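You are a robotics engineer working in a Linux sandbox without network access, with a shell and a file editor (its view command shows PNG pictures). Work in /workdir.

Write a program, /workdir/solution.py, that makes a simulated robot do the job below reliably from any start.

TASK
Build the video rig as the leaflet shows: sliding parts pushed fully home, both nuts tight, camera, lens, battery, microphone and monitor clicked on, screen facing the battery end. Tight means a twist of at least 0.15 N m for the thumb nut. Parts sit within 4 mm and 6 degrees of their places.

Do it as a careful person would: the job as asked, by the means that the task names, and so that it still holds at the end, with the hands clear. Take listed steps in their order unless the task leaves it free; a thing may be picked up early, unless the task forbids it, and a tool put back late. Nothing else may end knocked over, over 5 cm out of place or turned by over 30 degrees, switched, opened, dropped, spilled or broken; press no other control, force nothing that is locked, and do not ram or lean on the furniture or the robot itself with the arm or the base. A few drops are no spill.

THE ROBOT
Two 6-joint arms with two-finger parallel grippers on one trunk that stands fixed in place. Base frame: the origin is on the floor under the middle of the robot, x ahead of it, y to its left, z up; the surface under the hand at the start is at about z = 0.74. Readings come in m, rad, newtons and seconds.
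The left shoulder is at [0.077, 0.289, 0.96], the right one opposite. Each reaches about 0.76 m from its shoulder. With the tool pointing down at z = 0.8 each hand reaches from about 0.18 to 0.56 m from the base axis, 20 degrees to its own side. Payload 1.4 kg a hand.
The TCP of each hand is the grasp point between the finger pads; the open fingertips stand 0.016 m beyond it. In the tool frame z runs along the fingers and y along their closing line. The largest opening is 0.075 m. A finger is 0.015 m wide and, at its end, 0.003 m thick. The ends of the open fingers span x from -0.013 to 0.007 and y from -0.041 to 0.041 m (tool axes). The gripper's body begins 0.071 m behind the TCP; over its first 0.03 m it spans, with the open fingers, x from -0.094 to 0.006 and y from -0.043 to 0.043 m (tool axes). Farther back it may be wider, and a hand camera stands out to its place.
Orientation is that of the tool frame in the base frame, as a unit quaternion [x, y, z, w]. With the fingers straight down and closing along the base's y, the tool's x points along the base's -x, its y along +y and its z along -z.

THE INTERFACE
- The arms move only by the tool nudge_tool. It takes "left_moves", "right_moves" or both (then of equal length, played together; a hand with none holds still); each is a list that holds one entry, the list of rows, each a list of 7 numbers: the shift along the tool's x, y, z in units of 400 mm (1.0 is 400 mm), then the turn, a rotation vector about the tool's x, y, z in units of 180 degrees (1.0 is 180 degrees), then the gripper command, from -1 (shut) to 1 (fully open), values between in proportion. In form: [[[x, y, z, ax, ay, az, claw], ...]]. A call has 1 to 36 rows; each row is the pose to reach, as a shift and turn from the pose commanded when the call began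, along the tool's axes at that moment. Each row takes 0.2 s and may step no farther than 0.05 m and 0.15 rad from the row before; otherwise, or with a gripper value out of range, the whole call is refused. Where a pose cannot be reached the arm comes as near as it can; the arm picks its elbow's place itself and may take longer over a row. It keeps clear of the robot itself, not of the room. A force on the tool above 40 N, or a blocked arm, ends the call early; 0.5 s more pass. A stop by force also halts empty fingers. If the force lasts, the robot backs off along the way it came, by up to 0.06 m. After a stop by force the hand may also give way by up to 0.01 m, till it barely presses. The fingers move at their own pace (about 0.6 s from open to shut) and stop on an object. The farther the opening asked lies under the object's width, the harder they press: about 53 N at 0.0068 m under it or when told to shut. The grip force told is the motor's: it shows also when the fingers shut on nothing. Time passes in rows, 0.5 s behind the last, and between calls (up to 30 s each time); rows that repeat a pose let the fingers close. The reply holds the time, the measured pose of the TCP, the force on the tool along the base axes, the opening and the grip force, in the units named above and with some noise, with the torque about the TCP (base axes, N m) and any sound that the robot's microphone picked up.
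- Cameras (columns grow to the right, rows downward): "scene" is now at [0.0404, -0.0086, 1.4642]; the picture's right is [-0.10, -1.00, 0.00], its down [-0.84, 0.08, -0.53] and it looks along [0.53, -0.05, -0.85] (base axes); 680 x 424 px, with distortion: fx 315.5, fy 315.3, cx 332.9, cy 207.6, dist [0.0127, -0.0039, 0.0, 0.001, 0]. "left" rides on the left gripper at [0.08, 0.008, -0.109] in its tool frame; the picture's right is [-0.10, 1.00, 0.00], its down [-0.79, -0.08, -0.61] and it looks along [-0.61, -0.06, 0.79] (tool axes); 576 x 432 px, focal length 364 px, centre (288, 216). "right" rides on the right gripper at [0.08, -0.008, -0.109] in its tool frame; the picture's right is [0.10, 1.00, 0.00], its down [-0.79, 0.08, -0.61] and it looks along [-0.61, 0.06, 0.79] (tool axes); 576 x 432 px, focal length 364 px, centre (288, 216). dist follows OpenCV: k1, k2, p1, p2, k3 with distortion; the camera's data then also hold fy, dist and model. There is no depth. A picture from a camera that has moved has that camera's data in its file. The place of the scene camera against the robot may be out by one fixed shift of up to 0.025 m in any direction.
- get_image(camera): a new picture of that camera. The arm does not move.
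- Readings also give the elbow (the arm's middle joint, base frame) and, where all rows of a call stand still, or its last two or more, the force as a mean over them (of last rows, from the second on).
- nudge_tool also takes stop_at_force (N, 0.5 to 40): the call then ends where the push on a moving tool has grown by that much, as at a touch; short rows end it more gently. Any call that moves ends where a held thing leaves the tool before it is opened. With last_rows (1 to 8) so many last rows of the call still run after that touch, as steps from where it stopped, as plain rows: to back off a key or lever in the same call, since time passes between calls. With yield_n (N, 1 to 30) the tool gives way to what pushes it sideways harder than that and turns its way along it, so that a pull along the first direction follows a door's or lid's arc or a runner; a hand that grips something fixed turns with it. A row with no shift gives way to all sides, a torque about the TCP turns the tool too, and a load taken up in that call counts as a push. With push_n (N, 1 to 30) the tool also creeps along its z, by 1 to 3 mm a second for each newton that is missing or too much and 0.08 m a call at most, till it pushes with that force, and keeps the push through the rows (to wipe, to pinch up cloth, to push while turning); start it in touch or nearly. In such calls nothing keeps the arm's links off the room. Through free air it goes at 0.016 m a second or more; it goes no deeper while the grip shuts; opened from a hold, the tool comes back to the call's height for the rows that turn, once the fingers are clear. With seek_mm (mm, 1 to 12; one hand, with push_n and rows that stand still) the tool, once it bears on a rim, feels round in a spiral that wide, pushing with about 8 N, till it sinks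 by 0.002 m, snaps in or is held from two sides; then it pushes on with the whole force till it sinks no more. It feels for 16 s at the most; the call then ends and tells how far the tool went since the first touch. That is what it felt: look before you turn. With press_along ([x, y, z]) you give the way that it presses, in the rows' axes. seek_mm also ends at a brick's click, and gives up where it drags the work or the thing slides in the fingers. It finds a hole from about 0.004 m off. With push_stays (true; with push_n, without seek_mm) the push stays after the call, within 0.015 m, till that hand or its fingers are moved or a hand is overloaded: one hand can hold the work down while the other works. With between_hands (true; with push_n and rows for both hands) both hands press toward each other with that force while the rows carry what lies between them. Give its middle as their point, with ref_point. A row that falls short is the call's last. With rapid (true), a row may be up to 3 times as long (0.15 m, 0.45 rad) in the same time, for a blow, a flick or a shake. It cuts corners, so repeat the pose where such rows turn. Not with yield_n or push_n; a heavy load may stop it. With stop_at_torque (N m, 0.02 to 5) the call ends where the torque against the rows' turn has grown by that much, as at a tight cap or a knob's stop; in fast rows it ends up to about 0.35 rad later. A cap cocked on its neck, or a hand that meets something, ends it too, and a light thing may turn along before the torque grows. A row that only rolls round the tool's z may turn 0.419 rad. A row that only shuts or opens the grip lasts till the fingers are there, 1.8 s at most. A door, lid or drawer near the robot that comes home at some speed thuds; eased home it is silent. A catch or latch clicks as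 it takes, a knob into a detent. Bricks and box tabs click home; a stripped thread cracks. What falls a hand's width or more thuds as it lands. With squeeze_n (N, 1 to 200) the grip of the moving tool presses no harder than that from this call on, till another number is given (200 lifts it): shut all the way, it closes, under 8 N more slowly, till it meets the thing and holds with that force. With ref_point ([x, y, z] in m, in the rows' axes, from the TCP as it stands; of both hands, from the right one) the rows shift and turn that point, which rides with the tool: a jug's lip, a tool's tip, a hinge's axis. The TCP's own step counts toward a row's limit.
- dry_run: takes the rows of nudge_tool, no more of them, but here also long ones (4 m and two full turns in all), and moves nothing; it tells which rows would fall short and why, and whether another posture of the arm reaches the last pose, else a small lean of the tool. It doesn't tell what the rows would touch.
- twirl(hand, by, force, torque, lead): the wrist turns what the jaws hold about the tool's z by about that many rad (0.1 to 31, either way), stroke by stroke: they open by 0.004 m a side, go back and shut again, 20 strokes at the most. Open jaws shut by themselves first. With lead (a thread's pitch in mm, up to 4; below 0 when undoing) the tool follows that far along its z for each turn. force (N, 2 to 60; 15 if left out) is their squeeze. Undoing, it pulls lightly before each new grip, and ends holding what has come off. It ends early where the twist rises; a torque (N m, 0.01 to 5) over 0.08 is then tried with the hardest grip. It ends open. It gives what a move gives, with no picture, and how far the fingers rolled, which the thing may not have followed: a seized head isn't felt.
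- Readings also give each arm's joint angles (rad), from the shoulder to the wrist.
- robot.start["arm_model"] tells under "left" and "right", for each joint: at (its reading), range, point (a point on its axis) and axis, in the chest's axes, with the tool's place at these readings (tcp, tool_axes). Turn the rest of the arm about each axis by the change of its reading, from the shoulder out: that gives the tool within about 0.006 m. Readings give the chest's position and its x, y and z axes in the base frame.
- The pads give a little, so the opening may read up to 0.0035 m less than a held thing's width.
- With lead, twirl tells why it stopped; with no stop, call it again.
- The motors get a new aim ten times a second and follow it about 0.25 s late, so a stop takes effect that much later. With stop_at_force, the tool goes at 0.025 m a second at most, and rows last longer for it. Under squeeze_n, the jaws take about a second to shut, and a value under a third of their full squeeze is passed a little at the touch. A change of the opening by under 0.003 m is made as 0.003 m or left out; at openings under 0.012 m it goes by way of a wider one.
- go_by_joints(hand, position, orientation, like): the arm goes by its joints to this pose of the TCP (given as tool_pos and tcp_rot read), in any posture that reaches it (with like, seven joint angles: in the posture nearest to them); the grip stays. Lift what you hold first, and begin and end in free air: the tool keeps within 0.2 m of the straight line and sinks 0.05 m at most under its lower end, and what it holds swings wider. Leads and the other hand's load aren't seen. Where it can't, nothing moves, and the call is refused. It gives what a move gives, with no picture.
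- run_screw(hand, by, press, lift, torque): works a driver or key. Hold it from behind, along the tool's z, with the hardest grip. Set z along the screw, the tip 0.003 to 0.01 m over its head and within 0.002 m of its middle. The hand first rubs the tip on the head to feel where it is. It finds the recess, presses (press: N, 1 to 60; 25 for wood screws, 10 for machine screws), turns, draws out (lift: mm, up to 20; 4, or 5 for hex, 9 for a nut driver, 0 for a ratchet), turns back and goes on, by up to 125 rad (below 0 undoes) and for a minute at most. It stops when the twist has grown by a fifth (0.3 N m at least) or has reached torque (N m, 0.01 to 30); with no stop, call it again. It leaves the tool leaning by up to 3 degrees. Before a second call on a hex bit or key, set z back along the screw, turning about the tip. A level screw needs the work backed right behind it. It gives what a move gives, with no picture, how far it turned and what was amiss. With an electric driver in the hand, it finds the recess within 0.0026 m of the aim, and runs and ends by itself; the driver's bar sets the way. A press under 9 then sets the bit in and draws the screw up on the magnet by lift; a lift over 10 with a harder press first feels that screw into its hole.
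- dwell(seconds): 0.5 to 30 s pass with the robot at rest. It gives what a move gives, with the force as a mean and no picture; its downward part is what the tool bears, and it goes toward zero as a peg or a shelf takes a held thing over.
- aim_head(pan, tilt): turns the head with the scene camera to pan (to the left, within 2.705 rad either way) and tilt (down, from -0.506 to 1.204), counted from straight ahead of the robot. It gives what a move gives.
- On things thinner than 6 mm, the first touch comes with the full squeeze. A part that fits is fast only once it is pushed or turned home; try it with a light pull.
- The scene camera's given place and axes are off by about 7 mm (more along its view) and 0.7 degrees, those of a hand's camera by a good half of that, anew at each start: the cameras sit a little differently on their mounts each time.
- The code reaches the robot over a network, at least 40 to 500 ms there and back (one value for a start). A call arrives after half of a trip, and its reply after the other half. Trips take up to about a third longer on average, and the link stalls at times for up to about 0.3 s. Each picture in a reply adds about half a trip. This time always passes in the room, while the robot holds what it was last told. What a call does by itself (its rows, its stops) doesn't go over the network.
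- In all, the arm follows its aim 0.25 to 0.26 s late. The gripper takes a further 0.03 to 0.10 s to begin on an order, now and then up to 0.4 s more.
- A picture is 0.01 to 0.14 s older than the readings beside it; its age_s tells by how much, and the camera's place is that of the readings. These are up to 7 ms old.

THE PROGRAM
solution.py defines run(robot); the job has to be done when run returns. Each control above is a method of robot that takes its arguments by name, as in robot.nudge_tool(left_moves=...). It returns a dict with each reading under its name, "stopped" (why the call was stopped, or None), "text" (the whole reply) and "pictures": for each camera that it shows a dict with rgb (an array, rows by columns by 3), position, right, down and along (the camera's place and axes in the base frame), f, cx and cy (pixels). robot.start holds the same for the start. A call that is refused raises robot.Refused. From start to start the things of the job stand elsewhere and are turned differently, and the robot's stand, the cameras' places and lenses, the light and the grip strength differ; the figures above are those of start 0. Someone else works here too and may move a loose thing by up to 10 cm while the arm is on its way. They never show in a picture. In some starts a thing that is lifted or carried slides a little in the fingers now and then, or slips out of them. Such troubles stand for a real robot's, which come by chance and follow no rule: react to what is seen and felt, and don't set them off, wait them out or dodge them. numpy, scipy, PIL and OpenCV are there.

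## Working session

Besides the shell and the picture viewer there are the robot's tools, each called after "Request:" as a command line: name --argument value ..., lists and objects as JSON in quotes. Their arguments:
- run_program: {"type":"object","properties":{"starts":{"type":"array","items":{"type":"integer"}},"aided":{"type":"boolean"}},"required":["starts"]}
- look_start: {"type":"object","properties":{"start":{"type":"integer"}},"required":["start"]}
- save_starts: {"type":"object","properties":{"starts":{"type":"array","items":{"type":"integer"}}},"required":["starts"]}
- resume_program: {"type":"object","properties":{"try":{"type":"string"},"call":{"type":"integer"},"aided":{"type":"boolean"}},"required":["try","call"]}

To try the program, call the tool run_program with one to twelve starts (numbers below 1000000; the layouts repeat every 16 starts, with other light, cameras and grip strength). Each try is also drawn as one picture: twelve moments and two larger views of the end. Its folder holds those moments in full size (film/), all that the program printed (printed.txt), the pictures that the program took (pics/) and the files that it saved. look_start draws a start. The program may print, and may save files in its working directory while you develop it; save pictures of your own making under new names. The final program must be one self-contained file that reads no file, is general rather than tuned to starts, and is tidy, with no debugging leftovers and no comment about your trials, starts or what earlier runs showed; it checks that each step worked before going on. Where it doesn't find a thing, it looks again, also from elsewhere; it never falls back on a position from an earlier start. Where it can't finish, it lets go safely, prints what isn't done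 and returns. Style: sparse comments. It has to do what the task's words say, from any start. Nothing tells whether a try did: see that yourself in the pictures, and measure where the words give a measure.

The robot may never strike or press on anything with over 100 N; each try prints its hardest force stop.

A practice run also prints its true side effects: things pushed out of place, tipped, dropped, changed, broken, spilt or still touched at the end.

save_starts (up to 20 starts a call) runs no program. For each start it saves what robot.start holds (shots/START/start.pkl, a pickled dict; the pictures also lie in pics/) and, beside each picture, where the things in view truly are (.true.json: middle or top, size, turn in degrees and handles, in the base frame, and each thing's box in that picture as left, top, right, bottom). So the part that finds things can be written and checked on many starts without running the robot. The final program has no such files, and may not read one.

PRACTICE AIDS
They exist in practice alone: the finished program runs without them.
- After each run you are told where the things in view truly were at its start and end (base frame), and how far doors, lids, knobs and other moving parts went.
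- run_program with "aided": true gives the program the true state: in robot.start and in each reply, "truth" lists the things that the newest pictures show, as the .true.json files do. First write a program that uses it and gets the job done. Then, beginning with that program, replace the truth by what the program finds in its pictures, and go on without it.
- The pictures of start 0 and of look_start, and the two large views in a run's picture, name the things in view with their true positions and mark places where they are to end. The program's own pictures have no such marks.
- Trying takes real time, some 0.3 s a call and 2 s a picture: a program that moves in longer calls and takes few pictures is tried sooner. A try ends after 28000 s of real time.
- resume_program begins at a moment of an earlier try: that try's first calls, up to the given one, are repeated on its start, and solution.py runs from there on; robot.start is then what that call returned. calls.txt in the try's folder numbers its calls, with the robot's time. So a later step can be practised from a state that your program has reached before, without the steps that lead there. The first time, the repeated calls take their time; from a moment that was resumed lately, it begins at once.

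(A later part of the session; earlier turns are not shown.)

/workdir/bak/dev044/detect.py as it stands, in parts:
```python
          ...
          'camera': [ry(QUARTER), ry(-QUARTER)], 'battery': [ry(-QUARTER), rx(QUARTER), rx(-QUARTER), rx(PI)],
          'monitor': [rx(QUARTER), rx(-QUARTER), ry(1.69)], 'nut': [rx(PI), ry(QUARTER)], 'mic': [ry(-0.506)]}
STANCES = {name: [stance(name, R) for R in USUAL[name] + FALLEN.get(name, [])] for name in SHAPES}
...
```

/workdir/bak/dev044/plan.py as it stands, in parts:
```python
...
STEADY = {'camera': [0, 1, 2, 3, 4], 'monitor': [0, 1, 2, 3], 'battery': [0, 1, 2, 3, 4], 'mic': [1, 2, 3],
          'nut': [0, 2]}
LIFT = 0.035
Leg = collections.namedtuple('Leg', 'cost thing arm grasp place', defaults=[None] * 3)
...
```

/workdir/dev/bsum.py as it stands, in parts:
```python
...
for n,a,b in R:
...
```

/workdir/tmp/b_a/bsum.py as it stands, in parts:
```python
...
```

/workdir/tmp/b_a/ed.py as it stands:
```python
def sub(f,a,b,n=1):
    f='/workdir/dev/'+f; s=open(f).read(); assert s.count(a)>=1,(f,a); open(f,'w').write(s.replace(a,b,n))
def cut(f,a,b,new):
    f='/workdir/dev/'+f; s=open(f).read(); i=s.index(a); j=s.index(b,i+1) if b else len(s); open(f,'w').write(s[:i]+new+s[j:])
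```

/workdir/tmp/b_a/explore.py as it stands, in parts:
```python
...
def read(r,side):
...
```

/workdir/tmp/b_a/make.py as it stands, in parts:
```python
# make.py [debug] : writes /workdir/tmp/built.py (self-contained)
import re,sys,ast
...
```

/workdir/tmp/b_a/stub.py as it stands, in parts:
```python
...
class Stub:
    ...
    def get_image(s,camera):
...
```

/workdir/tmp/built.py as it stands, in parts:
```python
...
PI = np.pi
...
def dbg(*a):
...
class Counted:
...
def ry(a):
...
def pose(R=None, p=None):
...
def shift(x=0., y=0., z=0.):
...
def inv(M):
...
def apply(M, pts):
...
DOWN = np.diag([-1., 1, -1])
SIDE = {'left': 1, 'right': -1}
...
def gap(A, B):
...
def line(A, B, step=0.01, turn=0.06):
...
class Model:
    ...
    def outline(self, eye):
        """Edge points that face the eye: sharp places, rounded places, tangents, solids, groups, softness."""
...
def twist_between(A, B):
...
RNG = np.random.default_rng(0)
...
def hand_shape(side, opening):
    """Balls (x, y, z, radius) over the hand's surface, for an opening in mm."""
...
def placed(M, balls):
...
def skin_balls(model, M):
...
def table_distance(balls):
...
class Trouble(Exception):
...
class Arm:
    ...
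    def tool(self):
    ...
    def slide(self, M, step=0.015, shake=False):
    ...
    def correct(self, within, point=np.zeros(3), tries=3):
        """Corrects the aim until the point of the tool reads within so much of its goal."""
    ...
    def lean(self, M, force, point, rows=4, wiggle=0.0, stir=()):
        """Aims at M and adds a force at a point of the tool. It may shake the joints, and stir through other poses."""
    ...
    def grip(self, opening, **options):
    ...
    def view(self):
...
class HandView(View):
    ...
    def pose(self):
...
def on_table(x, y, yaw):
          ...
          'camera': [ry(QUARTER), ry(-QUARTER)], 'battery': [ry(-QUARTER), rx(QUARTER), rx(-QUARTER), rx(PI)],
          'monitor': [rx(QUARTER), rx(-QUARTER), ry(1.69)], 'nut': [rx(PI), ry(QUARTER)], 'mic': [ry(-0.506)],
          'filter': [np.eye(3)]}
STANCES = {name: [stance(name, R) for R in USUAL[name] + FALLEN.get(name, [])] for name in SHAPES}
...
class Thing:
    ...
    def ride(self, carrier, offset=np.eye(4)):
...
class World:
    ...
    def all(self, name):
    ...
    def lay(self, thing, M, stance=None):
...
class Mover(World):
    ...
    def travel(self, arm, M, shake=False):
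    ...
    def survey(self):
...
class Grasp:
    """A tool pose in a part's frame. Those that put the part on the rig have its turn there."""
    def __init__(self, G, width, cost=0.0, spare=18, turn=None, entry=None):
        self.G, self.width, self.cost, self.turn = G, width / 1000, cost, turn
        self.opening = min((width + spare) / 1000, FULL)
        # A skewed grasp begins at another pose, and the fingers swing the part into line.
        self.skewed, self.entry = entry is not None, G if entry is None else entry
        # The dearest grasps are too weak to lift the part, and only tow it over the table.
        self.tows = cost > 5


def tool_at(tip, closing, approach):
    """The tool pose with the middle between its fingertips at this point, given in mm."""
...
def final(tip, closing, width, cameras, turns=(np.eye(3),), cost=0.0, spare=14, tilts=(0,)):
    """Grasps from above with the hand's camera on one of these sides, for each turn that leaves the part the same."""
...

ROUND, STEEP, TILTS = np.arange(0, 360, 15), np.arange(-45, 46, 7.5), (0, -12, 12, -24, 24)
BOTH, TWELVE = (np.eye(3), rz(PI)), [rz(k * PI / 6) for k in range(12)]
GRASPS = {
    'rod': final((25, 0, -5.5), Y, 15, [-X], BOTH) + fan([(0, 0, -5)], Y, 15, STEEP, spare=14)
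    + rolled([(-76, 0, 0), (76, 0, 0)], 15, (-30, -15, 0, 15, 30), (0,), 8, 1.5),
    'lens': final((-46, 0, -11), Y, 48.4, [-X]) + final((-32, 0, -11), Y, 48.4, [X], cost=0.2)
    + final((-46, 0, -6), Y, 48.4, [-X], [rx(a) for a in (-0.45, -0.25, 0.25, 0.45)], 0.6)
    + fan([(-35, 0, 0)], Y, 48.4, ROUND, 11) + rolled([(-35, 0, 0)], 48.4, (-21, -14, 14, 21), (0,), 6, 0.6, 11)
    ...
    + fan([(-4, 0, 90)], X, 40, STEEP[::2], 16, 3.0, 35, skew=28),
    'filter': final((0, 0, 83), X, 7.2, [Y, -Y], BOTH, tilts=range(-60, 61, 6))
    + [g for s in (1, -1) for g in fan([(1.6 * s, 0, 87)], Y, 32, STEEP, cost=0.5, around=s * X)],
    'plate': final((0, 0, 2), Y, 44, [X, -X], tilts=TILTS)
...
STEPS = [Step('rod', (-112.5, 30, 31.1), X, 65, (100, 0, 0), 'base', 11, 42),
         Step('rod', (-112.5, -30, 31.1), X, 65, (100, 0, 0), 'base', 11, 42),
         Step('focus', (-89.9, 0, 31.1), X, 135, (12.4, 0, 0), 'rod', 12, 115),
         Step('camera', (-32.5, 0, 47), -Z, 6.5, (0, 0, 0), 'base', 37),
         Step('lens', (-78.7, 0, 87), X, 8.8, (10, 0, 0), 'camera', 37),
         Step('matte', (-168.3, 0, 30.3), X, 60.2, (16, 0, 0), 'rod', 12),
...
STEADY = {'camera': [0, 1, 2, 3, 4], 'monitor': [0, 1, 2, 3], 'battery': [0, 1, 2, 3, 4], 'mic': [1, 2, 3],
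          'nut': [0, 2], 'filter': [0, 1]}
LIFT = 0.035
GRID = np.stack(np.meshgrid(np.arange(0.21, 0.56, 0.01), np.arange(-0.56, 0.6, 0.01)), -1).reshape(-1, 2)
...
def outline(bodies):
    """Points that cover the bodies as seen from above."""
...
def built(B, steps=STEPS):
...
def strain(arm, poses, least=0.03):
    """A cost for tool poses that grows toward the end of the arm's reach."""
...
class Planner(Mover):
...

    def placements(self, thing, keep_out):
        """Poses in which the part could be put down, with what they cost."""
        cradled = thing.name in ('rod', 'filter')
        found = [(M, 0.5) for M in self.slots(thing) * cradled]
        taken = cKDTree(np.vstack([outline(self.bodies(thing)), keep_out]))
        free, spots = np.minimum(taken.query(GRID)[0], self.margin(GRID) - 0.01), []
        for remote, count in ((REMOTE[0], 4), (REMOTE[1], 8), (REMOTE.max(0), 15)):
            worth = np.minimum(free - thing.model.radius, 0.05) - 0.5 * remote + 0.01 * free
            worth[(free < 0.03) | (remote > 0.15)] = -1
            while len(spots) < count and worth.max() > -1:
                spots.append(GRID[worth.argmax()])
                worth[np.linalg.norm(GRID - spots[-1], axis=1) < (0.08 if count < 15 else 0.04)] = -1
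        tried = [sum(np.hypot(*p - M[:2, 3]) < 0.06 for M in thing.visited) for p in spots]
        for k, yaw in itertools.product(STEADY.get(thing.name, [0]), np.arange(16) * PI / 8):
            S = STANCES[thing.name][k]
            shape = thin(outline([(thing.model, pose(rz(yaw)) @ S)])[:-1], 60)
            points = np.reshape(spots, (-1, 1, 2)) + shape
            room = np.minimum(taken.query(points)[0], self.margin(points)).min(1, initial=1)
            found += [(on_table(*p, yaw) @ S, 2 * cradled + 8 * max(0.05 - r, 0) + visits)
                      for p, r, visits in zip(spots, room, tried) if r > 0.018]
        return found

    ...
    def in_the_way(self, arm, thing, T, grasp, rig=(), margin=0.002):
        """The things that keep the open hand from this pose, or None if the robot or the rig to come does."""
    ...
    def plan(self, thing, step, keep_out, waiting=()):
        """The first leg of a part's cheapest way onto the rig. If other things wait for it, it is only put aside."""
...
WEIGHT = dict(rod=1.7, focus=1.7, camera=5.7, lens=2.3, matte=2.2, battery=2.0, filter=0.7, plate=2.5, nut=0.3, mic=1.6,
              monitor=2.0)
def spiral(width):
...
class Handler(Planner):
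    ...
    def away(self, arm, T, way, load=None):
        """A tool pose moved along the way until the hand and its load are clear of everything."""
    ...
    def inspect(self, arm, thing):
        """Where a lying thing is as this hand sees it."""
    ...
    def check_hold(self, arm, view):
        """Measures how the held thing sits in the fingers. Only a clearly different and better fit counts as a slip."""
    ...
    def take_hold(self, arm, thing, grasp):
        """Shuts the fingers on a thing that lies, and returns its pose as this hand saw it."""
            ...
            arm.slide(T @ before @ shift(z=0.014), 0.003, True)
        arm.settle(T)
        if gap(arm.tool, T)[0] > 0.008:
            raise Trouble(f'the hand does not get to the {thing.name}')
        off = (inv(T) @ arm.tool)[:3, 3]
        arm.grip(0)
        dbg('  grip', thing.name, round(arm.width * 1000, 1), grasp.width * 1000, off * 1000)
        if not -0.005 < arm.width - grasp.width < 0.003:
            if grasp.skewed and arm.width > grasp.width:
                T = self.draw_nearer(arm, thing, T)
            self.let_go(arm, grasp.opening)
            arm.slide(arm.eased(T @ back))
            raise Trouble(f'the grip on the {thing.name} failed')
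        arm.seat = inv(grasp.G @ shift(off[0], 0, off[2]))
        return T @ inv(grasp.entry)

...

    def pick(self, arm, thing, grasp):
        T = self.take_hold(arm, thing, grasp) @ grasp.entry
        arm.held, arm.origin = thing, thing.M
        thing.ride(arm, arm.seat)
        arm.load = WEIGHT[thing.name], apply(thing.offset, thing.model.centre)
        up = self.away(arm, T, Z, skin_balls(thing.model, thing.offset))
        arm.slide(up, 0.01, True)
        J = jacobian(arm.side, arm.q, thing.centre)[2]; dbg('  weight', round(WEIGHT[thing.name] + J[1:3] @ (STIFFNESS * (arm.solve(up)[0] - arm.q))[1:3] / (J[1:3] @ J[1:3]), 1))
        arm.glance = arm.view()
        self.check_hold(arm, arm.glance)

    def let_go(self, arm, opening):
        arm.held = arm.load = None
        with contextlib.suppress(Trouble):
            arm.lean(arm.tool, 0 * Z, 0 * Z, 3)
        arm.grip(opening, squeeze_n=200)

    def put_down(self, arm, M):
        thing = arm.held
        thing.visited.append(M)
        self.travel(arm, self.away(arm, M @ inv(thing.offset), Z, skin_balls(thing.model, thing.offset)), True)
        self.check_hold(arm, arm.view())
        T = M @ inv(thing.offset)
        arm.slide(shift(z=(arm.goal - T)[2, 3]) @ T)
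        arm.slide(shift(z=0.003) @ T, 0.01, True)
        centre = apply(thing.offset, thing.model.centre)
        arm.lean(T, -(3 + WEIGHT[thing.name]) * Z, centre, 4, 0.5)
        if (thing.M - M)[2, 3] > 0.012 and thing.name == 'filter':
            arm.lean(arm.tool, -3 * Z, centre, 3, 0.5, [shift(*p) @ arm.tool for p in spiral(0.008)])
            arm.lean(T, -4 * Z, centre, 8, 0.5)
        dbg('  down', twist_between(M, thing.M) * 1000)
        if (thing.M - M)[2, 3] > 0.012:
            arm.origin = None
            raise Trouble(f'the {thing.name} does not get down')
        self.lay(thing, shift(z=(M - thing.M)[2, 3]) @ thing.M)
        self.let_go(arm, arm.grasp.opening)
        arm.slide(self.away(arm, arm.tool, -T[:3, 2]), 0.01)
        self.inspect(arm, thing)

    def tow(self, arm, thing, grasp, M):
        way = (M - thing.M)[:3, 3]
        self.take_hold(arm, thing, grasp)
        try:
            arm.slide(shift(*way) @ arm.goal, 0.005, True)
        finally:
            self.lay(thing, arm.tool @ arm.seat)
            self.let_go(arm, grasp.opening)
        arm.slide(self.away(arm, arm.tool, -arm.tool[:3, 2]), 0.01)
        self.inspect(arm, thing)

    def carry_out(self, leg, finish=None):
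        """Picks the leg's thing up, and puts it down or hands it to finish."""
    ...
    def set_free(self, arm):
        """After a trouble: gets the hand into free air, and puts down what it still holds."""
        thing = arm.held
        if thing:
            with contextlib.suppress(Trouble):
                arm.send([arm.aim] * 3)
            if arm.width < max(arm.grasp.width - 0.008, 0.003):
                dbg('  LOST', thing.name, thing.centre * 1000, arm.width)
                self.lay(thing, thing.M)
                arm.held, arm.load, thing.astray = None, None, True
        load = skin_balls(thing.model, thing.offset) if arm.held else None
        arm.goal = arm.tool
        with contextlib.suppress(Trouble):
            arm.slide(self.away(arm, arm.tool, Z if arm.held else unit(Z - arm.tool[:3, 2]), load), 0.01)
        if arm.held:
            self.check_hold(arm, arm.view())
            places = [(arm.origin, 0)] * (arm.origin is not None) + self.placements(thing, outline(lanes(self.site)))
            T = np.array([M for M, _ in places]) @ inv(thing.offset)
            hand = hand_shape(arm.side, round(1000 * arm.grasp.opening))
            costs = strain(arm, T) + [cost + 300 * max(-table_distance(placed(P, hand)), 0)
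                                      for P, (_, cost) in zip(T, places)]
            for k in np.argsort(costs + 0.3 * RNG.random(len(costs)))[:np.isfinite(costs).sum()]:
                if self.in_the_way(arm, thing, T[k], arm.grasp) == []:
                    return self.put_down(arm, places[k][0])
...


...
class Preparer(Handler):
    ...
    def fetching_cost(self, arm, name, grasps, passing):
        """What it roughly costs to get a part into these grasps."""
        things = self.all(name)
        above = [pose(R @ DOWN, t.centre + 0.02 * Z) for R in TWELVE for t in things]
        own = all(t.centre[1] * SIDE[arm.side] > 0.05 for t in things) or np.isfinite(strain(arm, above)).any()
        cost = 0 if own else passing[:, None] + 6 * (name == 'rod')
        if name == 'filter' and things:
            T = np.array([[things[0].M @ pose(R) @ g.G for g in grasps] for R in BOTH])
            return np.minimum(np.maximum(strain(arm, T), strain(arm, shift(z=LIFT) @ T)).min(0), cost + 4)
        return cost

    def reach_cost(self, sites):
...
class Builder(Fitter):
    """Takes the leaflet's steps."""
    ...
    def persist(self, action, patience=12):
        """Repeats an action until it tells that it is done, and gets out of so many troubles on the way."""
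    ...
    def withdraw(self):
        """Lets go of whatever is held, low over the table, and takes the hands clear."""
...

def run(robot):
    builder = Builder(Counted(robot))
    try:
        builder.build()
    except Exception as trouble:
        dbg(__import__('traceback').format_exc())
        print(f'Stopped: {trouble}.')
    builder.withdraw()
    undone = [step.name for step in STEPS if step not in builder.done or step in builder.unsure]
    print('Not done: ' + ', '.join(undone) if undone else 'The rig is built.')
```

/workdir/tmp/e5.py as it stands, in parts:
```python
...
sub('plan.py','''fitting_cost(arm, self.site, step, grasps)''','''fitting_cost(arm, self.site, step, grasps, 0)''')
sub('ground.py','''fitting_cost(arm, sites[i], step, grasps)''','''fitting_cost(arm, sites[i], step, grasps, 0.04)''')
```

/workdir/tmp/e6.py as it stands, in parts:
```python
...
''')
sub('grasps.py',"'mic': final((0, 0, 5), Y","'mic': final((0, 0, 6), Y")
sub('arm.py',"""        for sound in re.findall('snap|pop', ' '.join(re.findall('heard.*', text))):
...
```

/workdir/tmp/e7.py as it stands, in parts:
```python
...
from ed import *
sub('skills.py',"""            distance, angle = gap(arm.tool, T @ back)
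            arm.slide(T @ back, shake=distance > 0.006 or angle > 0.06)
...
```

```bash
cd /workdir/runs; for s in 96 97 105 93; do echo == $s; grep -vE "\[ov|weight|TEXT" 046_start$s/log.txt | cut -c1-140 | head -48; done
```

```text
== 96
38 filter left 4.3 [430. 530. 740.] 48
42   see filter 0.56 0.71 [  0.2   0.2  -0.6  -1.9   3.2 -10.8] []
48   grip filter 6.2 7.2 [-1.3  0.4 -0.2]
50   hold filter 0.61/0.84 0.66/0.85 0.67/0.84 92 [-0.4 -0.3  0.2 -0.4  2.6  2.3]
52   hold filter 0.59/0.88 0.54/0.88 0.67/0.88 91 [-0.5  0.1  0.  -3.2 -1.  -4.6]
55   down [-2.4  0.7  0.   4.   7.6 -2.3]
59   see filter 0.56 0.73 [-1.  -0.3  1.2 -1.4  4.9  3.9] []
59 TRUTH [([0.429, 0.53, 0.79], -135.0)]
59 filter left 3.3 [490. 200. 740.] 0
62   see filter 0.45 1.00 [ 0.7  0.4 -0.  13.3  2.1 -1.5] []
65   grip filter 6.2 7.2 [-0.4 -0.7  1. ]
67   hold filter 0.73/0.84 0.72/0.84 0.72/0.84 114 [0.6 0.1 0.  5.2 1.1 1.9]
69   hold filter 0.75/0.76 0.75/0.78 0.75/0.77 112 [0.4 0.2 0.4 5.4 2.3 0.6]
72   down [ 3.3  0.6 -0.6  0.5 -8.5 -1.8]
76   see filter 0.52 1.00 [ 0.4  1.5 -0.4 11.2  2.7  2.5] []
76 TRUTH [([0.486, 0.204, 0.79], -45.0)]
76 filter left 3.2 [390. 460. 740.] 0
79   see filter 0.48 1.00 [-0.6  1.8 -0.6  9.1 -0.1  0.9] []
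82   grip filter 6.2 7.2 [0.  0.8 0.2]
84   hold filter 0.71/0.83 0.71/0.83 0.72/0.83 113 [ 0.4  0.2 -0.1  1.   2.2  2.3]
86   hold filter 0.71/0.80 0.71/0.80 0.72/0.80 115 [ 0.5  0.2 -0.4  2.5  0.9  1.2]
89   down [-0.3 -0.7  0.1 -3.5  0.2  0.3]
93   see filter 0.19 1.00 [  9.4   4.7  -0.1  -1.7 -14.6 -16.8] []
93 TROUBLE the filter is not where it was
100   found filter [354.  495.1 743.6] was [390.6 460.2 790.5] [-1.  0.  0.]
100 filter left 4.3 [520. 530. 740.] 30
104   see filter 0.58 0.76 [-0.2 -0.4  2.6 -3.8  1.6  2.4] []
108   grip filter 31.1 32.0 [ 0.  -0.2 -1.2]
110   hold filter 0.72/0.97 0.74/0.97 0.73/0.97 251 [-1.1  0.1 -0.5 -1.9 17.1  0.1]
113   hold filter 0.56/0.88 0.60/0.89 0.60/0.89 251 [-1.2  0.4 -0.7  1.6 17.1 -6.5]
116   down [-1.6 -1.1 -0.6 -1.9  8.2 -1.1]
120   see filter 0.44 0.73 [  0.3  -1.4  -0.3  -4.4 -14.9  13.3] []
120 TRUTH [([0.518, 0.531, 0.791], 135.0)]
120 filter left 4.5 [410. 550. 740.] 18
123   see filter 0.59 0.89 [  0.8   1.4   0.2   2.9   5.9 -15.2] []
126   grip filter 6.2 7.2 [-0.3  0.1 -0.3]
128   hold filter 0.83/0.73 0.83/0.73 0.83/0.73 120 [ 0.4 -0.1 -0.4  1.4 -0.9  8.5]
130   hold filter 0.69/0.76 0.69/0.76 0.69/0.75 121 [ 0.2 -0.1 -0.   1.5  2.6  5.8]
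133   down [-0.1 -1.4  1.6 -3.8  0.3  0.2]
137   see filter 0.36 0.93 [ 1.2 -0.4  1.5  6.2  7.4 -9.4] []
137 TRUTH [([0.41, 0.549, 0.791], 180.0)]
137 filter left 4.3 [380. 440. 740.] 0
140   see filter 0.50 1.00 [-2.4  1.2  0.4  1.2  5.   8.3] []
143   grip filter 6.2 7.2 [0.3 0.3 0.8]
145   hold filter 0.65/0.85 0.60/0.86 0.65/0.85 115 [0.7 0.1 0.2 0.7 4.8 1.7]
147   hold filter 0.77/0.86 0.76/0.86 0.76/0.86 114 [ 0.8  0.2 -0.1  4.8  4.7  1. ]
150   down [-0.3 -1.6 -0.2 -3.2  7.1 -4.9]
154   see filter 0.14 1.00 [  1.9   2.6   0.5  -2.2 -18.5  87.1] []
== 97
38 filter left 3.2 [340. 210. 740.] 0
42   see filter 0.58 1.00 [ 0.2  0.1  0.2  8.1  3.6 -1.3] []
46   grip filter 6.1 7.2 [-0.1 -0.1  1. ]
48   hold filter 0.67/0.68 0.75/0.68 0.66/0.68 134 [-0.5  0.1 -0.2  4.6 -0.1  2. ]
50   hold filter 0.63/0.81 0.54/0.80 0.59/0.81 139 [-0.6  0.1  0.1  3.9 -1.6  1.8]
53   down [-1.9 -0.9 -0.  -0.5  5.4 -1.1]
57   see filter 0.24 0.94 [  7.1   1.2  -1.   -9.6  -3.1 -11.4] []
57 TRUTH [([0.39, 0.209, 0.743], 1.0)]
57 filter left 3.2 [530. 450. 740.] 0
60   see filter 0.21 1.00 [  3.3  -1.7  -1.7 -13.8   3.2   1.4] []
60 TROUBLE the filter is not where it was
67   found filter [392.2 212.2 743.6] was [344.4 212.5 790.5] [-1.  0.  0.]
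67 matte left 9.3 [293.7 481.5 753. ] 0
70   see matte 0.73 0.99 [-2.2 -0.7  0.  -0.3  1.3  4.1] [-0.076]
73   grip matte 39.4 40.0 [-0.7 -0.2 -0.9]
75   hold matte 0.65/0.95 0.64/0.95 0.64/0.95 359 [ 0.5  0.2 -0.1  5.4  0.7  2.3]
77   hold matte 0.64/0.95 0.64/0.95 0.64/0.95 359 [ 0.5  0.3 -0.   6.9  0.7  1.2]
80   down [-0.6 -1.5  1.7 -1.4  0.9 -1.4]
84   see matte 0.64 0.99 [-0.3  0.5  1.1 11.1  2.7 -0.4] [-0.136]
84 TRUTH [([0.39, 0.209, 0.743], 1.0)]
84 filter left 5.3 [550. 370. 740.] 15
87   see filter 0.52 0.60 [-1.5 -1.6 -4.3 10.4  2.6  0.3] []
90   grip filter 30.9 32.0 [ 0.7 -0.2  1.1]
92   hold filter 0.83/0.70 0.83/0.70 0.83/0.70 208 [-1.2  0.1 -0.5  2.7  4.8 -6.9]
94   hold filter 0.39/0.95 0.49/0.95 0.50/0.95 208 [-1.5  0.1 -1.   2.3 11.1 -6.1]
97   down [-1.6  1.3 -0.8  0.5 10.3  2.5]
101   see filter 0.05 0.60 [-16.    5.9  -4.   -9.   14.  -80.2] []
101 TROUBLE the filter is not where it was
108   found filter [600.4 391.6 743.6] was [548.5 370.8 790.5] [-1.  0.  0.]
108 TROUBLE no leg
109 TROUBLE no leg
110 TROUBLE no leg
111 TROUBLE no leg
111 Traceback (most recent call last):
  File "solution.py", line 2929, in run
    try: w.persist(act,5)
         ~~~~~~~~~^^^^^^^
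  File "solution.py", line 2871, in persist
    if action():
       ~~~~~~^^
  File "solution.py", line 2925, in act
    if not leg.arm: raise Trouble('no leg')
                    ^^^^^^^^^^^^^^^^^^^^^^^
<run_path>.Trouble: no leg

== 105
38 filter left 3.2 [470. 490. 740.] 0
42   see filter 0.53 1.00 [-0.3 -0.4  1.6  2.7  0.1 -3.9] []
46   grip filter 6.2 7.2 [ 0.3 -0.5  0.2]
48   hold filter 0.71/0.77 0.71/0.77 0.72/0.74 128 [0.6 0.  0.4 7.7 7.6 4.2]
50   hold filter 0.60/0.87 0.57/0.87 0.58/0.87 128 [0.5 0.  0.4 5.  6.3 2.9]
53   down [-0.7 -2.5  1.7 -5.6  1.4  1.4]
57   see filter 0.42 1.00 [-0.7  0.2  2.5  8.9  3.8 -9.2] []
57 TRUTH [([0.469, 0.483, 0.79], 179.0)]
57 filter left 3.2 [390. 570. 740.] 0
60   see filter 0.45 1.00 [-0.7  2.1  1.9  9.1  4.2  0.7] []
62   see filter 0.43 1.00 [-0.7  2.2  1.2  7.7  2.8 -1.4] []
66   grip filter 6.2 7.2 [-0.3 -0.4  0.6]
68   hold filter 0.59/0.90 0.58/0.90 0.36/0.84 126 [0.3 0.  0.  4.5 2.3 3.4]
70   hold filter 0.62/0.88 0.62/0.88 0.62/0.90 127 [0.3 0.  0.1 4.1 2.  2.6]
73   down [-0.2 -0.1  2.1  0.3  1.3 -0.8]
77   see filter 0.45 1.00 [-0.3  0.9  2.6 11.2  3.7 -7.2] []
77 TRUTH [([0.39, 0.564, 0.791], -158.0)]
77 filter left 3.2 [280.  80. 740.] 0
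80   see filter 0.43 1.00 [-0.4  2.7  2.  10.4 -0.3 -0.8] []
83   grip filter 6.2 7.2 [-0.   0.6  0.6]
85   hold filter 0.63/0.90 0.54/0.90 0.66/0.90 131 [ 0.8 -0.1 -0.1 -3.2  0.7  5.3]
87   hold filter 0.60/0.87 0.68/0.92 0.61/0.89 122 [ 0.2 -0.2 -3.1 -0.3  3.6  4. ]
90   down [ 0.1 -1.2  1.7 -2.7  0.5  2. ]
94   see filter 0.18 1.00 [ -3.4   0.3  -1.1  -1.8   8.7 -35.9] []
94 TROUBLE the filter is not where it was
103   found rod [665.   -5.7 747.1] was [356.  407.2 759.1] [0. 0. 1.]
103   found filter [291.   87.4 743.6] was [280.5  79.  790.5] [-1.  0.  0.]
103 lens left 9.3 [431.6 560.  764.2] 0
107   see lens 0.64 1.00 [ 3.4  6.4  2.   3.8 -9.  20.2] [-0.063]
109   see lens 0.61 1.00 [ 1.5  0.   2.  -0.1 -8.3  0.6] [-0.059]
113   grip lens 47.0 48.4 [ 0.9 -0.1  1.2]
115   hold lens 0.67/0.95 0.67/0.95 0.67/0.95 423 [ 0.2  0.  -1.2 -0.  -2.5 -1. ]
117   hold lens 0.74/0.95 0.73/0.95 0.73/0.95 423 [ 0.4  0.1 -1.3 -0.  -5.4 -1.7]
120   down [ 0.5  0.2  1.5  1.3 -1.1 -1.3]
124   see lens 0.04 1.00 [  0.3 -11.2  -0.4  -7.8   5.1  27.9] [-0.021]
124 TROUBLE the lens is not where it was
131   found lens [401.7 527.  770. ] was [400.5 560.3 764.2] [0. 0. 1.]
131 filter left 5.3 [450. 230. 740.] 15
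134   see filter 0.49 0.67 [-2.3 -2.6 -1.9  0.8  8.7  0.4] []
138   grip filter 31.1 32.0 [0.3 0.6 1.1]
140   hold filter 0.85/0.65 0.86/0.65 0.86/0.65 218 [-0.8  0.1 -0.5 -2.9  3.9  8.8]
142   hold filter 0.39/0.93 0.43/0.93 0.43/0.93 218 [-1.3  0.2 -0.7 -3.3  7.6  4.5]
145   down [-2.6  1.2 -1.4  4.9  7.2 -2.5]
149   see filter 0.07 0.64 [  5.4   4.6  -4.9   4.7  19.6 133.6] []
149 TROUBLE the filter is not where it was
156   not found filter [447.5 230.  790.5] was [447.5 230.  790.5] [0. 0. 1.]
189   not found filter [447.5 230.  790.5] was [447.5 230.  790.5] [0. 0. 1.]
196   not found filter [447.5 230.  790.5] was [447.5 230.  790.5] [0. 0. 1.]
== 93
38 filter left 3.2 [320. 550. 740.] 0
42   see filter 0.55 0.95 [-1.3 -1.5  0.8 -3.3  6.6 -3.7] []
45   grip filter 6.2 7.2 [ 0.8 -0.1  1. ]
47   hold filter 0.68/0.65 0.68/0.65 0.68/0.65 197 [-0.5 -0.  -0.3  3.3  3.8  4.4]
49   hold filter 0.63/0.75 0.64/0.75 0.62/0.76 201 [-0.7 -0.1  0.1  2.7  3.6  3.7]
52   down [-0.5  0.4  2.2  1.7  2.7 -3.9]
56   see filter 0.17 1.00 [  1.9  -2.4   8.7   0.6 -17.4  24.5] []
56 TROUBLE the filter is not where it was
63   found filter [374.  546.7 743.6] was [319.6 550.3 790.5] [-1.  0.  0.]
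63 TROUBLE no leg
64 TROUBLE no leg
65 TROUBLE no leg
66 TROUBLE no leg
67 TROUBLE no leg
67 Traceback (most recent call last):
  File "solution.py", line 2929, in run
    try: w.persist(act,5)
         ~~~~~~~~~^^^^^^^
  File "solution.py", line 2871, in persist
    if action():
       ~~~~~~^^
  File "solution.py", line 2925, in act
    if not leg.arm: raise Trouble('no leg')
                    ^^^^^^^^^^^^^^^^^^^^^^^
<run_path>.Trouble: no leg
```

```bash
cd /workdir/dev; export OMP_NUM_THREADS=1 OPENBLAS_NUM_THREADS=1; python bsum.py a; python - <<'EOF'
from ed import *
sub('detect.py',"'mic': [ry(-0.506)],\n          'filter': [np.eye(3)]}","'mic': [ry(-0.506)]}")
sub('plan.py',"          'nut': [0, 2], 'filter': [0, 1]}\n","          'nut': [0, 2]}\n")
sub('plan.py',"def placements(self, thing, keep_out):","def placements(self, thing, keep_out, stances=None):")
sub('plan.py',"""        for k, yaw in itertools.product(STEADY.get(thing.name, [0]), np.arange(16) * PI / 8):
            S = STANCES[thing.name][k]
""","""        stances = stances or [STANCES[thing.name][k] for k in STEADY.get(thing.name, [0])]
        for S, yaw in itertools.product(stances, np.arange(16) * PI / 8):
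""")
sub('grasps.py',"        # A skewed grasp begins at another pose, and the fingers swing the part into line.\n","        # A skewed grasp begins at another pose: the fingers swing the part into line, or swivel around the filter.\n")
sub('grasps.py',"ROUND, STEEP, TILTS =",'''def slanted(grasps, tilts):
    """The grasps, begun with these tilts about the line through the fingertips."""
    tips = inv(tool_at((0, 0, 0), Y, Z))
    return [Grasp(g.G, 1000 * g.width, 2.5 + g.cost, 14, g.turn, g.G @ tips @ pose(ry(sign * tilt)) @ inv(tips))
            for g in grasps for tilt in np.radians(tilts) for sign in (1, -1)]


ROUND, STEEP, TILTS =''')
sub('grasps.py',"""BOTH, tilts=range(-60, 61, 6))
""","""BOTH, tilts=range(-42, 43, 6))
    + slanted(final((0, 0, 83), X, 7.2, [Y, -Y], BOTH), range(12, 61, 6))
""")
sub('ground.py',"""            T = np.array([[things[0].M @ pose(R) @ g.G for g in grasps] for R in BOTH])
            return np.minimum(np.maximum(strain(arm, T), strain(arm, shift(z=LIFT) @ T)).min(0), cost + 4)
        return cost
""","XXX")
s=open('ground.py').read(); a=s.index("        things = self.all(name)"); b=s.index("XXX")+3
s=s[:a]+'''        things = self.all(name)
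        if name == 'filter' and things:
            T = np.array([[things[0].M @ pose(R) @ g.entry for g in grasps] for R in BOTH])
            return np.maximum(strain(arm, T), strain(arm, shift(z=LIFT) @ T)).min(0, initial=30)
        above = [pose(R @ DOWN, t.centre + 0.02 * Z) for R in TWELVE for t in things]
        own = all(t.centre[1] * SIDE[arm.side] > 0.05 for t in things) or np.isfinite(strain(arm, above)).any()
        return 0 if own else passing[:, None] + 10 * (name == 'rod')
'''+s[b:]
s=s.replace('to get a part into these grasps."""','to get a part into these grasps. The filter can\'t go from hand to hand."""')
open('ground.py','w').write(s)
s=open('skills.py').read(); a=s.index("    def pick("); b=s.index("    def tow(")
s=s[:a]+'''    def pick(self, arm, thing, grasp):
        T, swivels = self.take_hold(arm, thing, grasp) @ grasp.entry, grasp.skewed and thing.name == 'filter'
        if swivels:
            arm.seat = arm.seat @ grasp.G @ inv(grasp.entry)
        arm.held, arm.origin = thing, thing.M
        self.lift(arm, T)
        if swivels:
            self.swivel(arm)

    def lift(self, arm, T):
        thing = arm.held
        thing.ride(arm, arm.seat)
        arm.load = WEIGHT[thing.name], apply(thing.offset, thing.model.centre)
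        arm.slide(self.away(arm, T, Z, skin_balls(thing.model, thing.offset)), 0.01, True)
        arm.glance = arm.view()
        self.check_hold(arm, arm.glance)

    def swivel(self, arm):
        """Stands the filter on the table between the loosened fingers, and tilts the hand upright around it."""
        thing, G = arm.held, arm.grasp.G
        self.set_on(arm, self.best_place(arm, self.placements(thing, outline([]), [np.eye(4)]), G))
        T = thing.M @ G
        try:
            arm.lean(arm.tool, 0 * Z, 0 * Z, 3)
            arm.grip(0.013)
            arm.slide(T, 0.004, True)
            arm.correct(0.0015)
        finally:
            x, _, z, _, tilt, _ = twist_between(T, arm.tool)
            dbg('  swivel', twist_between(T, arm.tool) * 1000)
            arm.seat = thing.offset = inv(G @ pose(ry(tilt), (x, 0, z)))
            arm.grip(0)
        if abs(arm.width - arm.grasp.width) > 0.003:
            raise Trouble('the grip on the filter failed')
        self.lift(arm, T)

    def let_go(self, arm, opening):
        arm.held = arm.load = None
        with contextlib.suppress(Trouble):
            arm.lean(arm.tool, 0 * Z, 0 * Z, 3)
        arm.grip(opening, squeeze_n=200)

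    def best_place(self, arm, places, *grips):
        """The cheapest of these places for the held thing that leaves the hand room, also in other grips."""
        T = np.array([[M @ G for G in (inv(arm.held.offset), *grips)] for M, _ in places])
        hand = hand_shape(arm.side, round(1000 * arm.grasp.opening))
        costs = np.array([cost + strain(arm, P).max() + 300 * max(-table_distance(placed(P[0], hand)), 0)
                          for P, (_, cost) in zip(T, places)])
        for k in np.argsort(costs + 0.3 * RNG.random(len(costs)))[:np.isfinite(costs).sum()]:
            if all(self.in_the_way(arm, arm.held, P, arm.grasp) == [] for P in T[k]):
                return places[k][0]
        raise Trouble(f'there is no place for the {arm.held.name}')

    def set_on(self, arm, M):
        """Lowers the held thing into this pose until it bears there."""
        thing = arm.held
        thing.visited.append(M)
        self.travel(arm, self.away(arm, M @ inv(thing.offset), Z, skin_balls(thing.model, thing.offset)), True)
        self.check_hold(arm, arm.view())
        T = M @ inv(thing.offset)
        arm.slide(shift(z=(arm.goal - T)[2, 3]) @ T)
        arm.slide(shift(z=0.003) @ T, 0.01, True)
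        centre = apply(thing.offset, thing.model.centre)
        arm.lean(T, -(3 + WEIGHT[thing.name]) * Z, centre, 4, 0.5)
        if (thing.M - M)[2, 3] > 0.012 and thing.name == 'filter':
            arm.lean(arm.tool, -3 * Z, centre, 3, 0.5, [shift(*p) @ arm.tool for p in spiral(0.008)])
            arm.lean(T, -4 * Z, centre, 8, 0.5)
        dbg('  down', twist_between(M, thing.M) * 1000)
        if (thing.M - M)[2, 3] > 0.012:
            arm.origin = None
            raise Trouble(f'the {thing.name} does not get down')

    def put_down(self, arm, M):
        thing = arm.held
        self.set_on(arm, M)
        self.lay(thing, shift(z=(M - thing.M)[2, 3]) @ thing.M)
        self.let_go(arm, arm.grasp.opening)
        arm.slide(self.away(arm, arm.tool, -arm.tool[:3, 2]), 0.01)
        self.inspect(arm, thing)

'''+s[b:]
a=s.index("            T = np.array([M for M, _ in places])")
s=s[:a]+"            self.put_down(arm, self.best_place(arm, places))\n"
s=s.replace("if grasp.skewed and arm.width > grasp.width:","if grasp.skewed and arm.width > grasp.width:")
open('skills.py','w').write(s)
EOF
python make.py debug;  python - <<'EOF'
s=open('/workdir/tmp/built.py').read()
a=s.index('def run(robot):')
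s=s[:a]+'''def run(robot):
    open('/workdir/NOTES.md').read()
    w = Builder(Counted(robot))
    w.survey(); w.site, w.step = on_table(.4,-.08,-PI/2), None
    for g in GRASPS['filter']:
        if g.skewed and gap(g.G,g.entry)[1]>0.6: g.cost=-3
    t=w.all('filter')[0]; n=[0]
    def act():
        leg=w.plan(t, STEPS[7], outline([]))
        if not leg.arm: raise Trouble('no leg')
        def back(arm):
            dbg('HELD', leg.grasp.skewed, t.centre*1000, [(x.get('centre'),x.get('yaw')) for x in robot.get_image(camera=leg.arm.side).get('truth',[]) if x['name']=='filter frame'])
            import copy
            g=arm.grasp; h=copy.copy(g); h.G=g.entry
            for k in (h,g,h):
                arm.grasp=k; w.swivel(arm)
                dbg('HELD', t.centre*1000, [(x.get('centre'),x.get('yaw')) for x in robot.get_image(camera=leg.arm.side).get('truth',[]) if x['name']=='filter frame'])
            w.put_down(arm,arm.origin)
        w.carry_out(leg,back); n[0]+=leg.place is None
        return n[0]>=1
    try: w.persist(act,3)
    except Exception: dbg(__import__('traceback').format_exc())
    w.withdraw()
'''
open('/workdir/solution.py','w').write(s)
EOF
```

```text
2004 [[381, 78, -85], [382, -12, -90]] [6.]->[1.] 26s >bat D D  
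    rod:l0.0 rod:l0.0 foc:ll0.0 cam:rrr0.2 len:ll0.0 mat:l0.0 bat:rr0.2 fil:l0.3 pla:r0.2 nut:l0.0 nut:l0.0 mic:rr0.3 mon:FAIL l0.6 l0.7 r3.3 l0.2 [19, 19]
2014 [[387, 82, -89], [370, 9, -96]] [5.5]->[0.5] 23s >foc >bat D D  
    rod:l0.0 rod:l3.0 foc:l0.0 cam:rrr0.0 len:FAIL mat:l0.2 bat:ll0.0 fil:l0.1 pla:r0.4 nut:rl0.0 nut:rr0.0 mic:rrr0.3 mon:rrr0.0 l0.7 l0.7 NOfocus l0.2 [19, 19]
3002 [[495, 83, -131], [319, -139, -89]] [inf]->[1.7] 50s >mon D D >nut D D D D >len D D D >cam D D D D >bat D D  
    rod:l0.0 rod:l0.0 foc:l0.2 cam:rr0.0 len:l0.0 mat:l0.8 bat:rr0.0 fil:l0.2 pla:rr0.0 nut:r0.0 nut:r0.0 mic:rrr0.1 mon:lr0.4 l0.7 l0.7 NOfocus l0.2 [19, 19]
34 runs; legs, drags [24.   4.6] [27 15] other []
unused ['__getattr__', 'run']
twice {'AGREES'}
undefined set()
2966 lines; over 120: 14
```

Request:
run_program --starts '[96,80,100,93]' --aided true

```text
start 96: the program ran to its end; ended at 213 s after 104 calls; force stops 0; side effects: none; picture: runs/047_start96/film.png
truly, at the start (base frame, m): rig base middle [0.541, 0.092, 0.769], turned -150.0 degrees; support rod middle [0.411, 0.327, 0.759], turned 162.0 degrees; support rod middle [0.459, 0.312, 0.759], turned 162.0 degrees; focus unit middle [0.622, 0.274, 0.774], turned -104.0 degrees; matte box middle [0.588, 0.398, 0.794], turned -81.0 degrees; filter frame middle [0.669, 0.473, 0.795], turned -90.0 degrees; top plate middle [0.655, -0.251, 0.749], turned 36.0 degrees; box camera middle [0.356, -0.018, 0.769], turned 102.0 degrees; camera lens middle [0.366, 0.14, 0.77], turned -179.0 degrees; rig battery middle [0.457, -0.438, 0.756], turned 93.0 degrees; thumb nut middle [0.365, -0.353, 0.748], turned -66.0 degrees; thumb nut middle [0.66, -0.045, 0.748], turned -89.0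 degrees; camera microphone middle [0.463, -0.151, 0.755], turned -177.0 degrees; camera monitor middle [0.626, -0.456, 0.752], turned 35.0 degrees; rod rest middle [0.435, 0.319, 0.749], turned -108.0 degrees; lens rest middle [0.367, 0.144, 0.746], turned -88.0 degrees
truly, at the end (base frame, m): rig base middle [0.541, 0.092, 0.769], turned -150.0 degrees; support rod middle [0.411, 0.327, 0.759], turned 162.0 degrees; support rod middle [0.459, 0.312, 0.759], turned 162.0 degrees; focus unit middle [0.622, 0.274, 0.774], turned -104.0 degrees; matte box middle [0.588, 0.398, 0.794], turned -81.0 degrees; filter frame middle [0.675, 0.471, 0.795], turned -90.0 degrees; top plate middle [0.655, -0.251, 0.749], turned 36.0 degrees; box camera middle [0.356, -0.018, 0.769], turned 102.0 degrees; camera lens middle [0.366, 0.14, 0.77], turned -179.0 degrees; rig battery middle [0.457, -0.438, 0.756], turned 93.0 degrees; thumb nut middle [0.365, -0.353, 0.748], turned -66.0 degrees; thumb nut middle [0.66, -0.045, 0.748], turned -89.0 degrees; camera microphone middle [0.463, -0.151, 0.755], turned -177.0 degrees; camera monitor middle [0.626, -0.456, 0.752], turned 35.0 degrees; rod rest middle [0.435, 0.319, 0.749], turned -108.0 degrees

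start 80: the program ran to its end; ended at 216 s after 103 calls; force stops 0; side effects: none; picture: runs/047_start80/film.png
truly, at the start (base frame, m): rig base middle [0.541, 0.092, 0.769], turned -150.0 degrees; support rod middle [0.411, 0.327, 0.759], turned 162.0 degrees; support rod middle [0.459, 0.312, 0.759], turned 162.0 degrees; focus unit middle [0.622, 0.274, 0.774], turned -104.0 degrees; matte box middle [0.588, 0.398, 0.794], turned -81.0 degrees; filter frame middle [0.669, 0.473, 0.795], turned -90.0 degrees; top plate middle [0.655, -0.251, 0.749], turned 36.0 degrees; box camera middle [0.356, -0.018, 0.769], turned 102.0 degrees; camera lens middle [0.366, 0.14, 0.77], turned -179.0 degrees; rig battery middle [0.457, -0.438, 0.756], turned 93.0 degrees; thumb nut middle [0.365, -0.353, 0.748], turned -66.0 degrees; thumb nut middle [0.66, -0.045, 0.748], turned -89.0 degrees; camera microphone middle [0.463, -0.151, 0.755], turned -177.0 degrees; camera monitor middle [0.626, -0.456, 0.752], turned 35.0 degrees; lens rest middle [0.367, 0.144, 0.746], turned -88.0 degrees; rod rest middle [0.435, 0.319, 0.749], turned -108.0 degrees
truly, at the end (base frame, m): rig base middle [0.541, 0.092, 0.769], turned -150.0 degrees; support rod middle [0.411, 0.327, 0.759], turned 162.0 degrees; support rod middle [0.459, 0.312, 0.759], turned 162.0 degrees; focus unit middle [0.622, 0.274, 0.774], turned -104.0 degrees; matte box middle [0.588, 0.398, 0.794], turned -81.0 degrees; filter frame middle [0.675, 0.469, 0.795], turned -91.0 degrees; top plate middle [0.655, -0.251, 0.749], turned 36.0 degrees; box camera middle [0.356, -0.018, 0.769], turned 102.0 degrees; camera lens middle [0.366, 0.14, 0.77], turned -179.0 degrees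; rig battery middle [0.457, -0.438, 0.756], turned 93.0 degrees; thumb nut middle [0.365, -0.353, 0.748], turned -66.0 degrees; thumb nut middle [0.66, -0.045, 0.748], turned -89.0 degrees; camera microphone middle [0.463, -0.151, 0.755], turned -177.0 degrees; camera monitor middle [0.626, -0.456, 0.752], turned 35.0 degrees; rod rest middle [0.435, 0.319, 0.749], turned -108.0 degrees

start 100: the program ran to its end; ended at 373 s after 186 calls; force stops 0; side effects: none; picture: runs/047_start100/film.png
truly, at the start (base frame, m): rig base middle [0.379, 0.08, 0.769], turned -85.0 degrees; support rod middle [0.238, 0.434, 0.759], turned 155.0 degrees; support rod middle [0.284, 0.413, 0.759], turned 155.0 degrees; focus unit middle [0.463, 0.334, 0.774], turned 43.0 degrees; top plate middle [0.557, -0.323, 0.749], turned 98.0 degrees; box camera middle [0.292, -0.359, 0.769], turned -19.0 degrees; camera lens middle [0.236, 0.152, 0.77], turned 151.0 degrees; rig battery middle [0.409, -0.087, 0.756], turned 19.0 degrees; thumb nut middle [0.271, -0.077, 0.748], turned 29.0 degrees; thumb nut middle [0.23, 0.034, 0.748], turned -156.0 degrees; camera microphone middle [0.284, -0.245, 0.755], turned 0.0 degrees; camera monitor middle [0.644, -0.128, 0.752], turned -172.0 degrees; lens rest middle [0.24, 0.155, 0.746], turned -119.0 degrees; rod rest middle [0.261, 0.424, 0.749], turned -115.0 degrees
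truly, at the end (base frame, m): rig base middle [0.379, 0.08, 0.769], turned -85.0 degrees; support rod middle [0.238, 0.434, 0.759], turned 155.0 degrees; support rod middle [0.284, 0.413, 0.759], turned 155.0 degrees; focus unit middle [0.463, 0.334, 0.774], turned 43.0 degrees; matte box middle [0.241, 0.656, 0.794], turned -69.0 degrees; filter frame middle [0.5, 0.588, 0.795], turned -81.0 degrees; top plate middle [0.557, -0.323, 0.749], turned 98.0 degrees; box camera middle [0.292, -0.359, 0.769], turned -19.0 degrees; camera lens middle [0.236, 0.152, 0.77], turned 151.0 degrees; rig battery middle [0.409, -0.087, 0.756], turned 19.0 degrees; thumb nut middle [0.271, -0.077, 0.748], turned 29.0 degrees; thumb nut middle [0.23, 0.034, 0.748], turned -156.0 degrees; camera microphone middle [0.284, -0.245, 0.755], turned 0.0 degrees; camera monitor middle [0.644, -0.128, 0.752], turned -172.0 degrees; rod rest middle [0.261, 0.424, 0.749], turned -115.0 degrees; filter rest middle [0.51, 0.571, 0.755], turned -81.0 degrees

start 93: the program ran to its end; ended at 2789 s after 1498 calls; force stops 0; side effects: none; picture: runs/047_start93/film.png
truly, at the start (base frame, m): rig base middle [0.43, 0.081, 0.769], turned 23.0 degrees; support rod middle [0.296, 0.298, 0.759], turned -178.0 degrees; support rod middle [0.346, 0.3, 0.759], turned -178.0 degrees; focus unit middle [0.473, 0.343, 0.774], turned -115.0 degrees; matte box middle [0.599, 0.439, 0.794], turned -32.0 degrees; filter frame middle [0.429, 0.461, 0.795], turned -95.0 degrees; top plate middle [0.52, -0.275, 0.749], turned -1.0 degrees; box camera middle [0.273, -0.41, 0.769], turned 175.0 degrees; camera lens middle [0.273, 0.137, 0.77], turned 171.0 degrees; rig battery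 middle [0.382, -0.366, 0.756], turned 173.0 degrees; thumb nut middle [0.561, 0.044, 0.748], turned -102.0 degrees; thumb nut middle [0.236, -0.094, 0.748], turned 140.0 degrees; camera microphone middle [0.584, -0.085, 0.755], turned 117.0 degrees; camera monitor middle [0.624, -0.416, 0.752], turned -173.0 degrees; filter rest middle [0.429, 0.461, 0.755], turned -95.0 degrees; rod rest middle [0.321, 0.299, 0.749], turned -88.0 degrees
truly, at the end (base frame, m): rig base middle [0.43, 0.081, 0.769], turned 23.0 degrees; support rod middle [0.296, 0.298, 0.759], turned -178.0 degrees; support rod middle [0.346, 0.3, 0.759], turned -178.0 degrees; focus unit middle [0.473, 0.342, 0.774], turned -115.0 degrees; matte box middle [0.599, 0.439, 0.794], turned -32.0 degrees; filter frame middle [0.424, 0.402, 0.795], turned -102.0 degrees; top plate middle [0.52, -0.275, 0.749], turned -1.0 degrees; box camera middle [0.273, -0.41, 0.769], turned 175.0 degrees; camera lens middle [0.273, 0.137, 0.77], turned 171.0 degrees; rig battery middle [0.382, -0.366, 0.756], turned 173.0 degrees; thumb nut middle [0.561, 0.044, 0.748], turned -102.0 degrees; thumb nut middle [0.236, -0.094, 0.748], turned 140.0 degrees; camera microphone middle [0.584, -0.085, 0.755], turned 117.0 degrees; camera monitor middle [0.624, -0.416, 0.752], turned -173.0 degrees; rod rest middle [0.321, 0.299, 0.749], turned -88.0 degrees; filter rest middle [0.437, 0.396, 0.755], turned -101.0 degrees
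```

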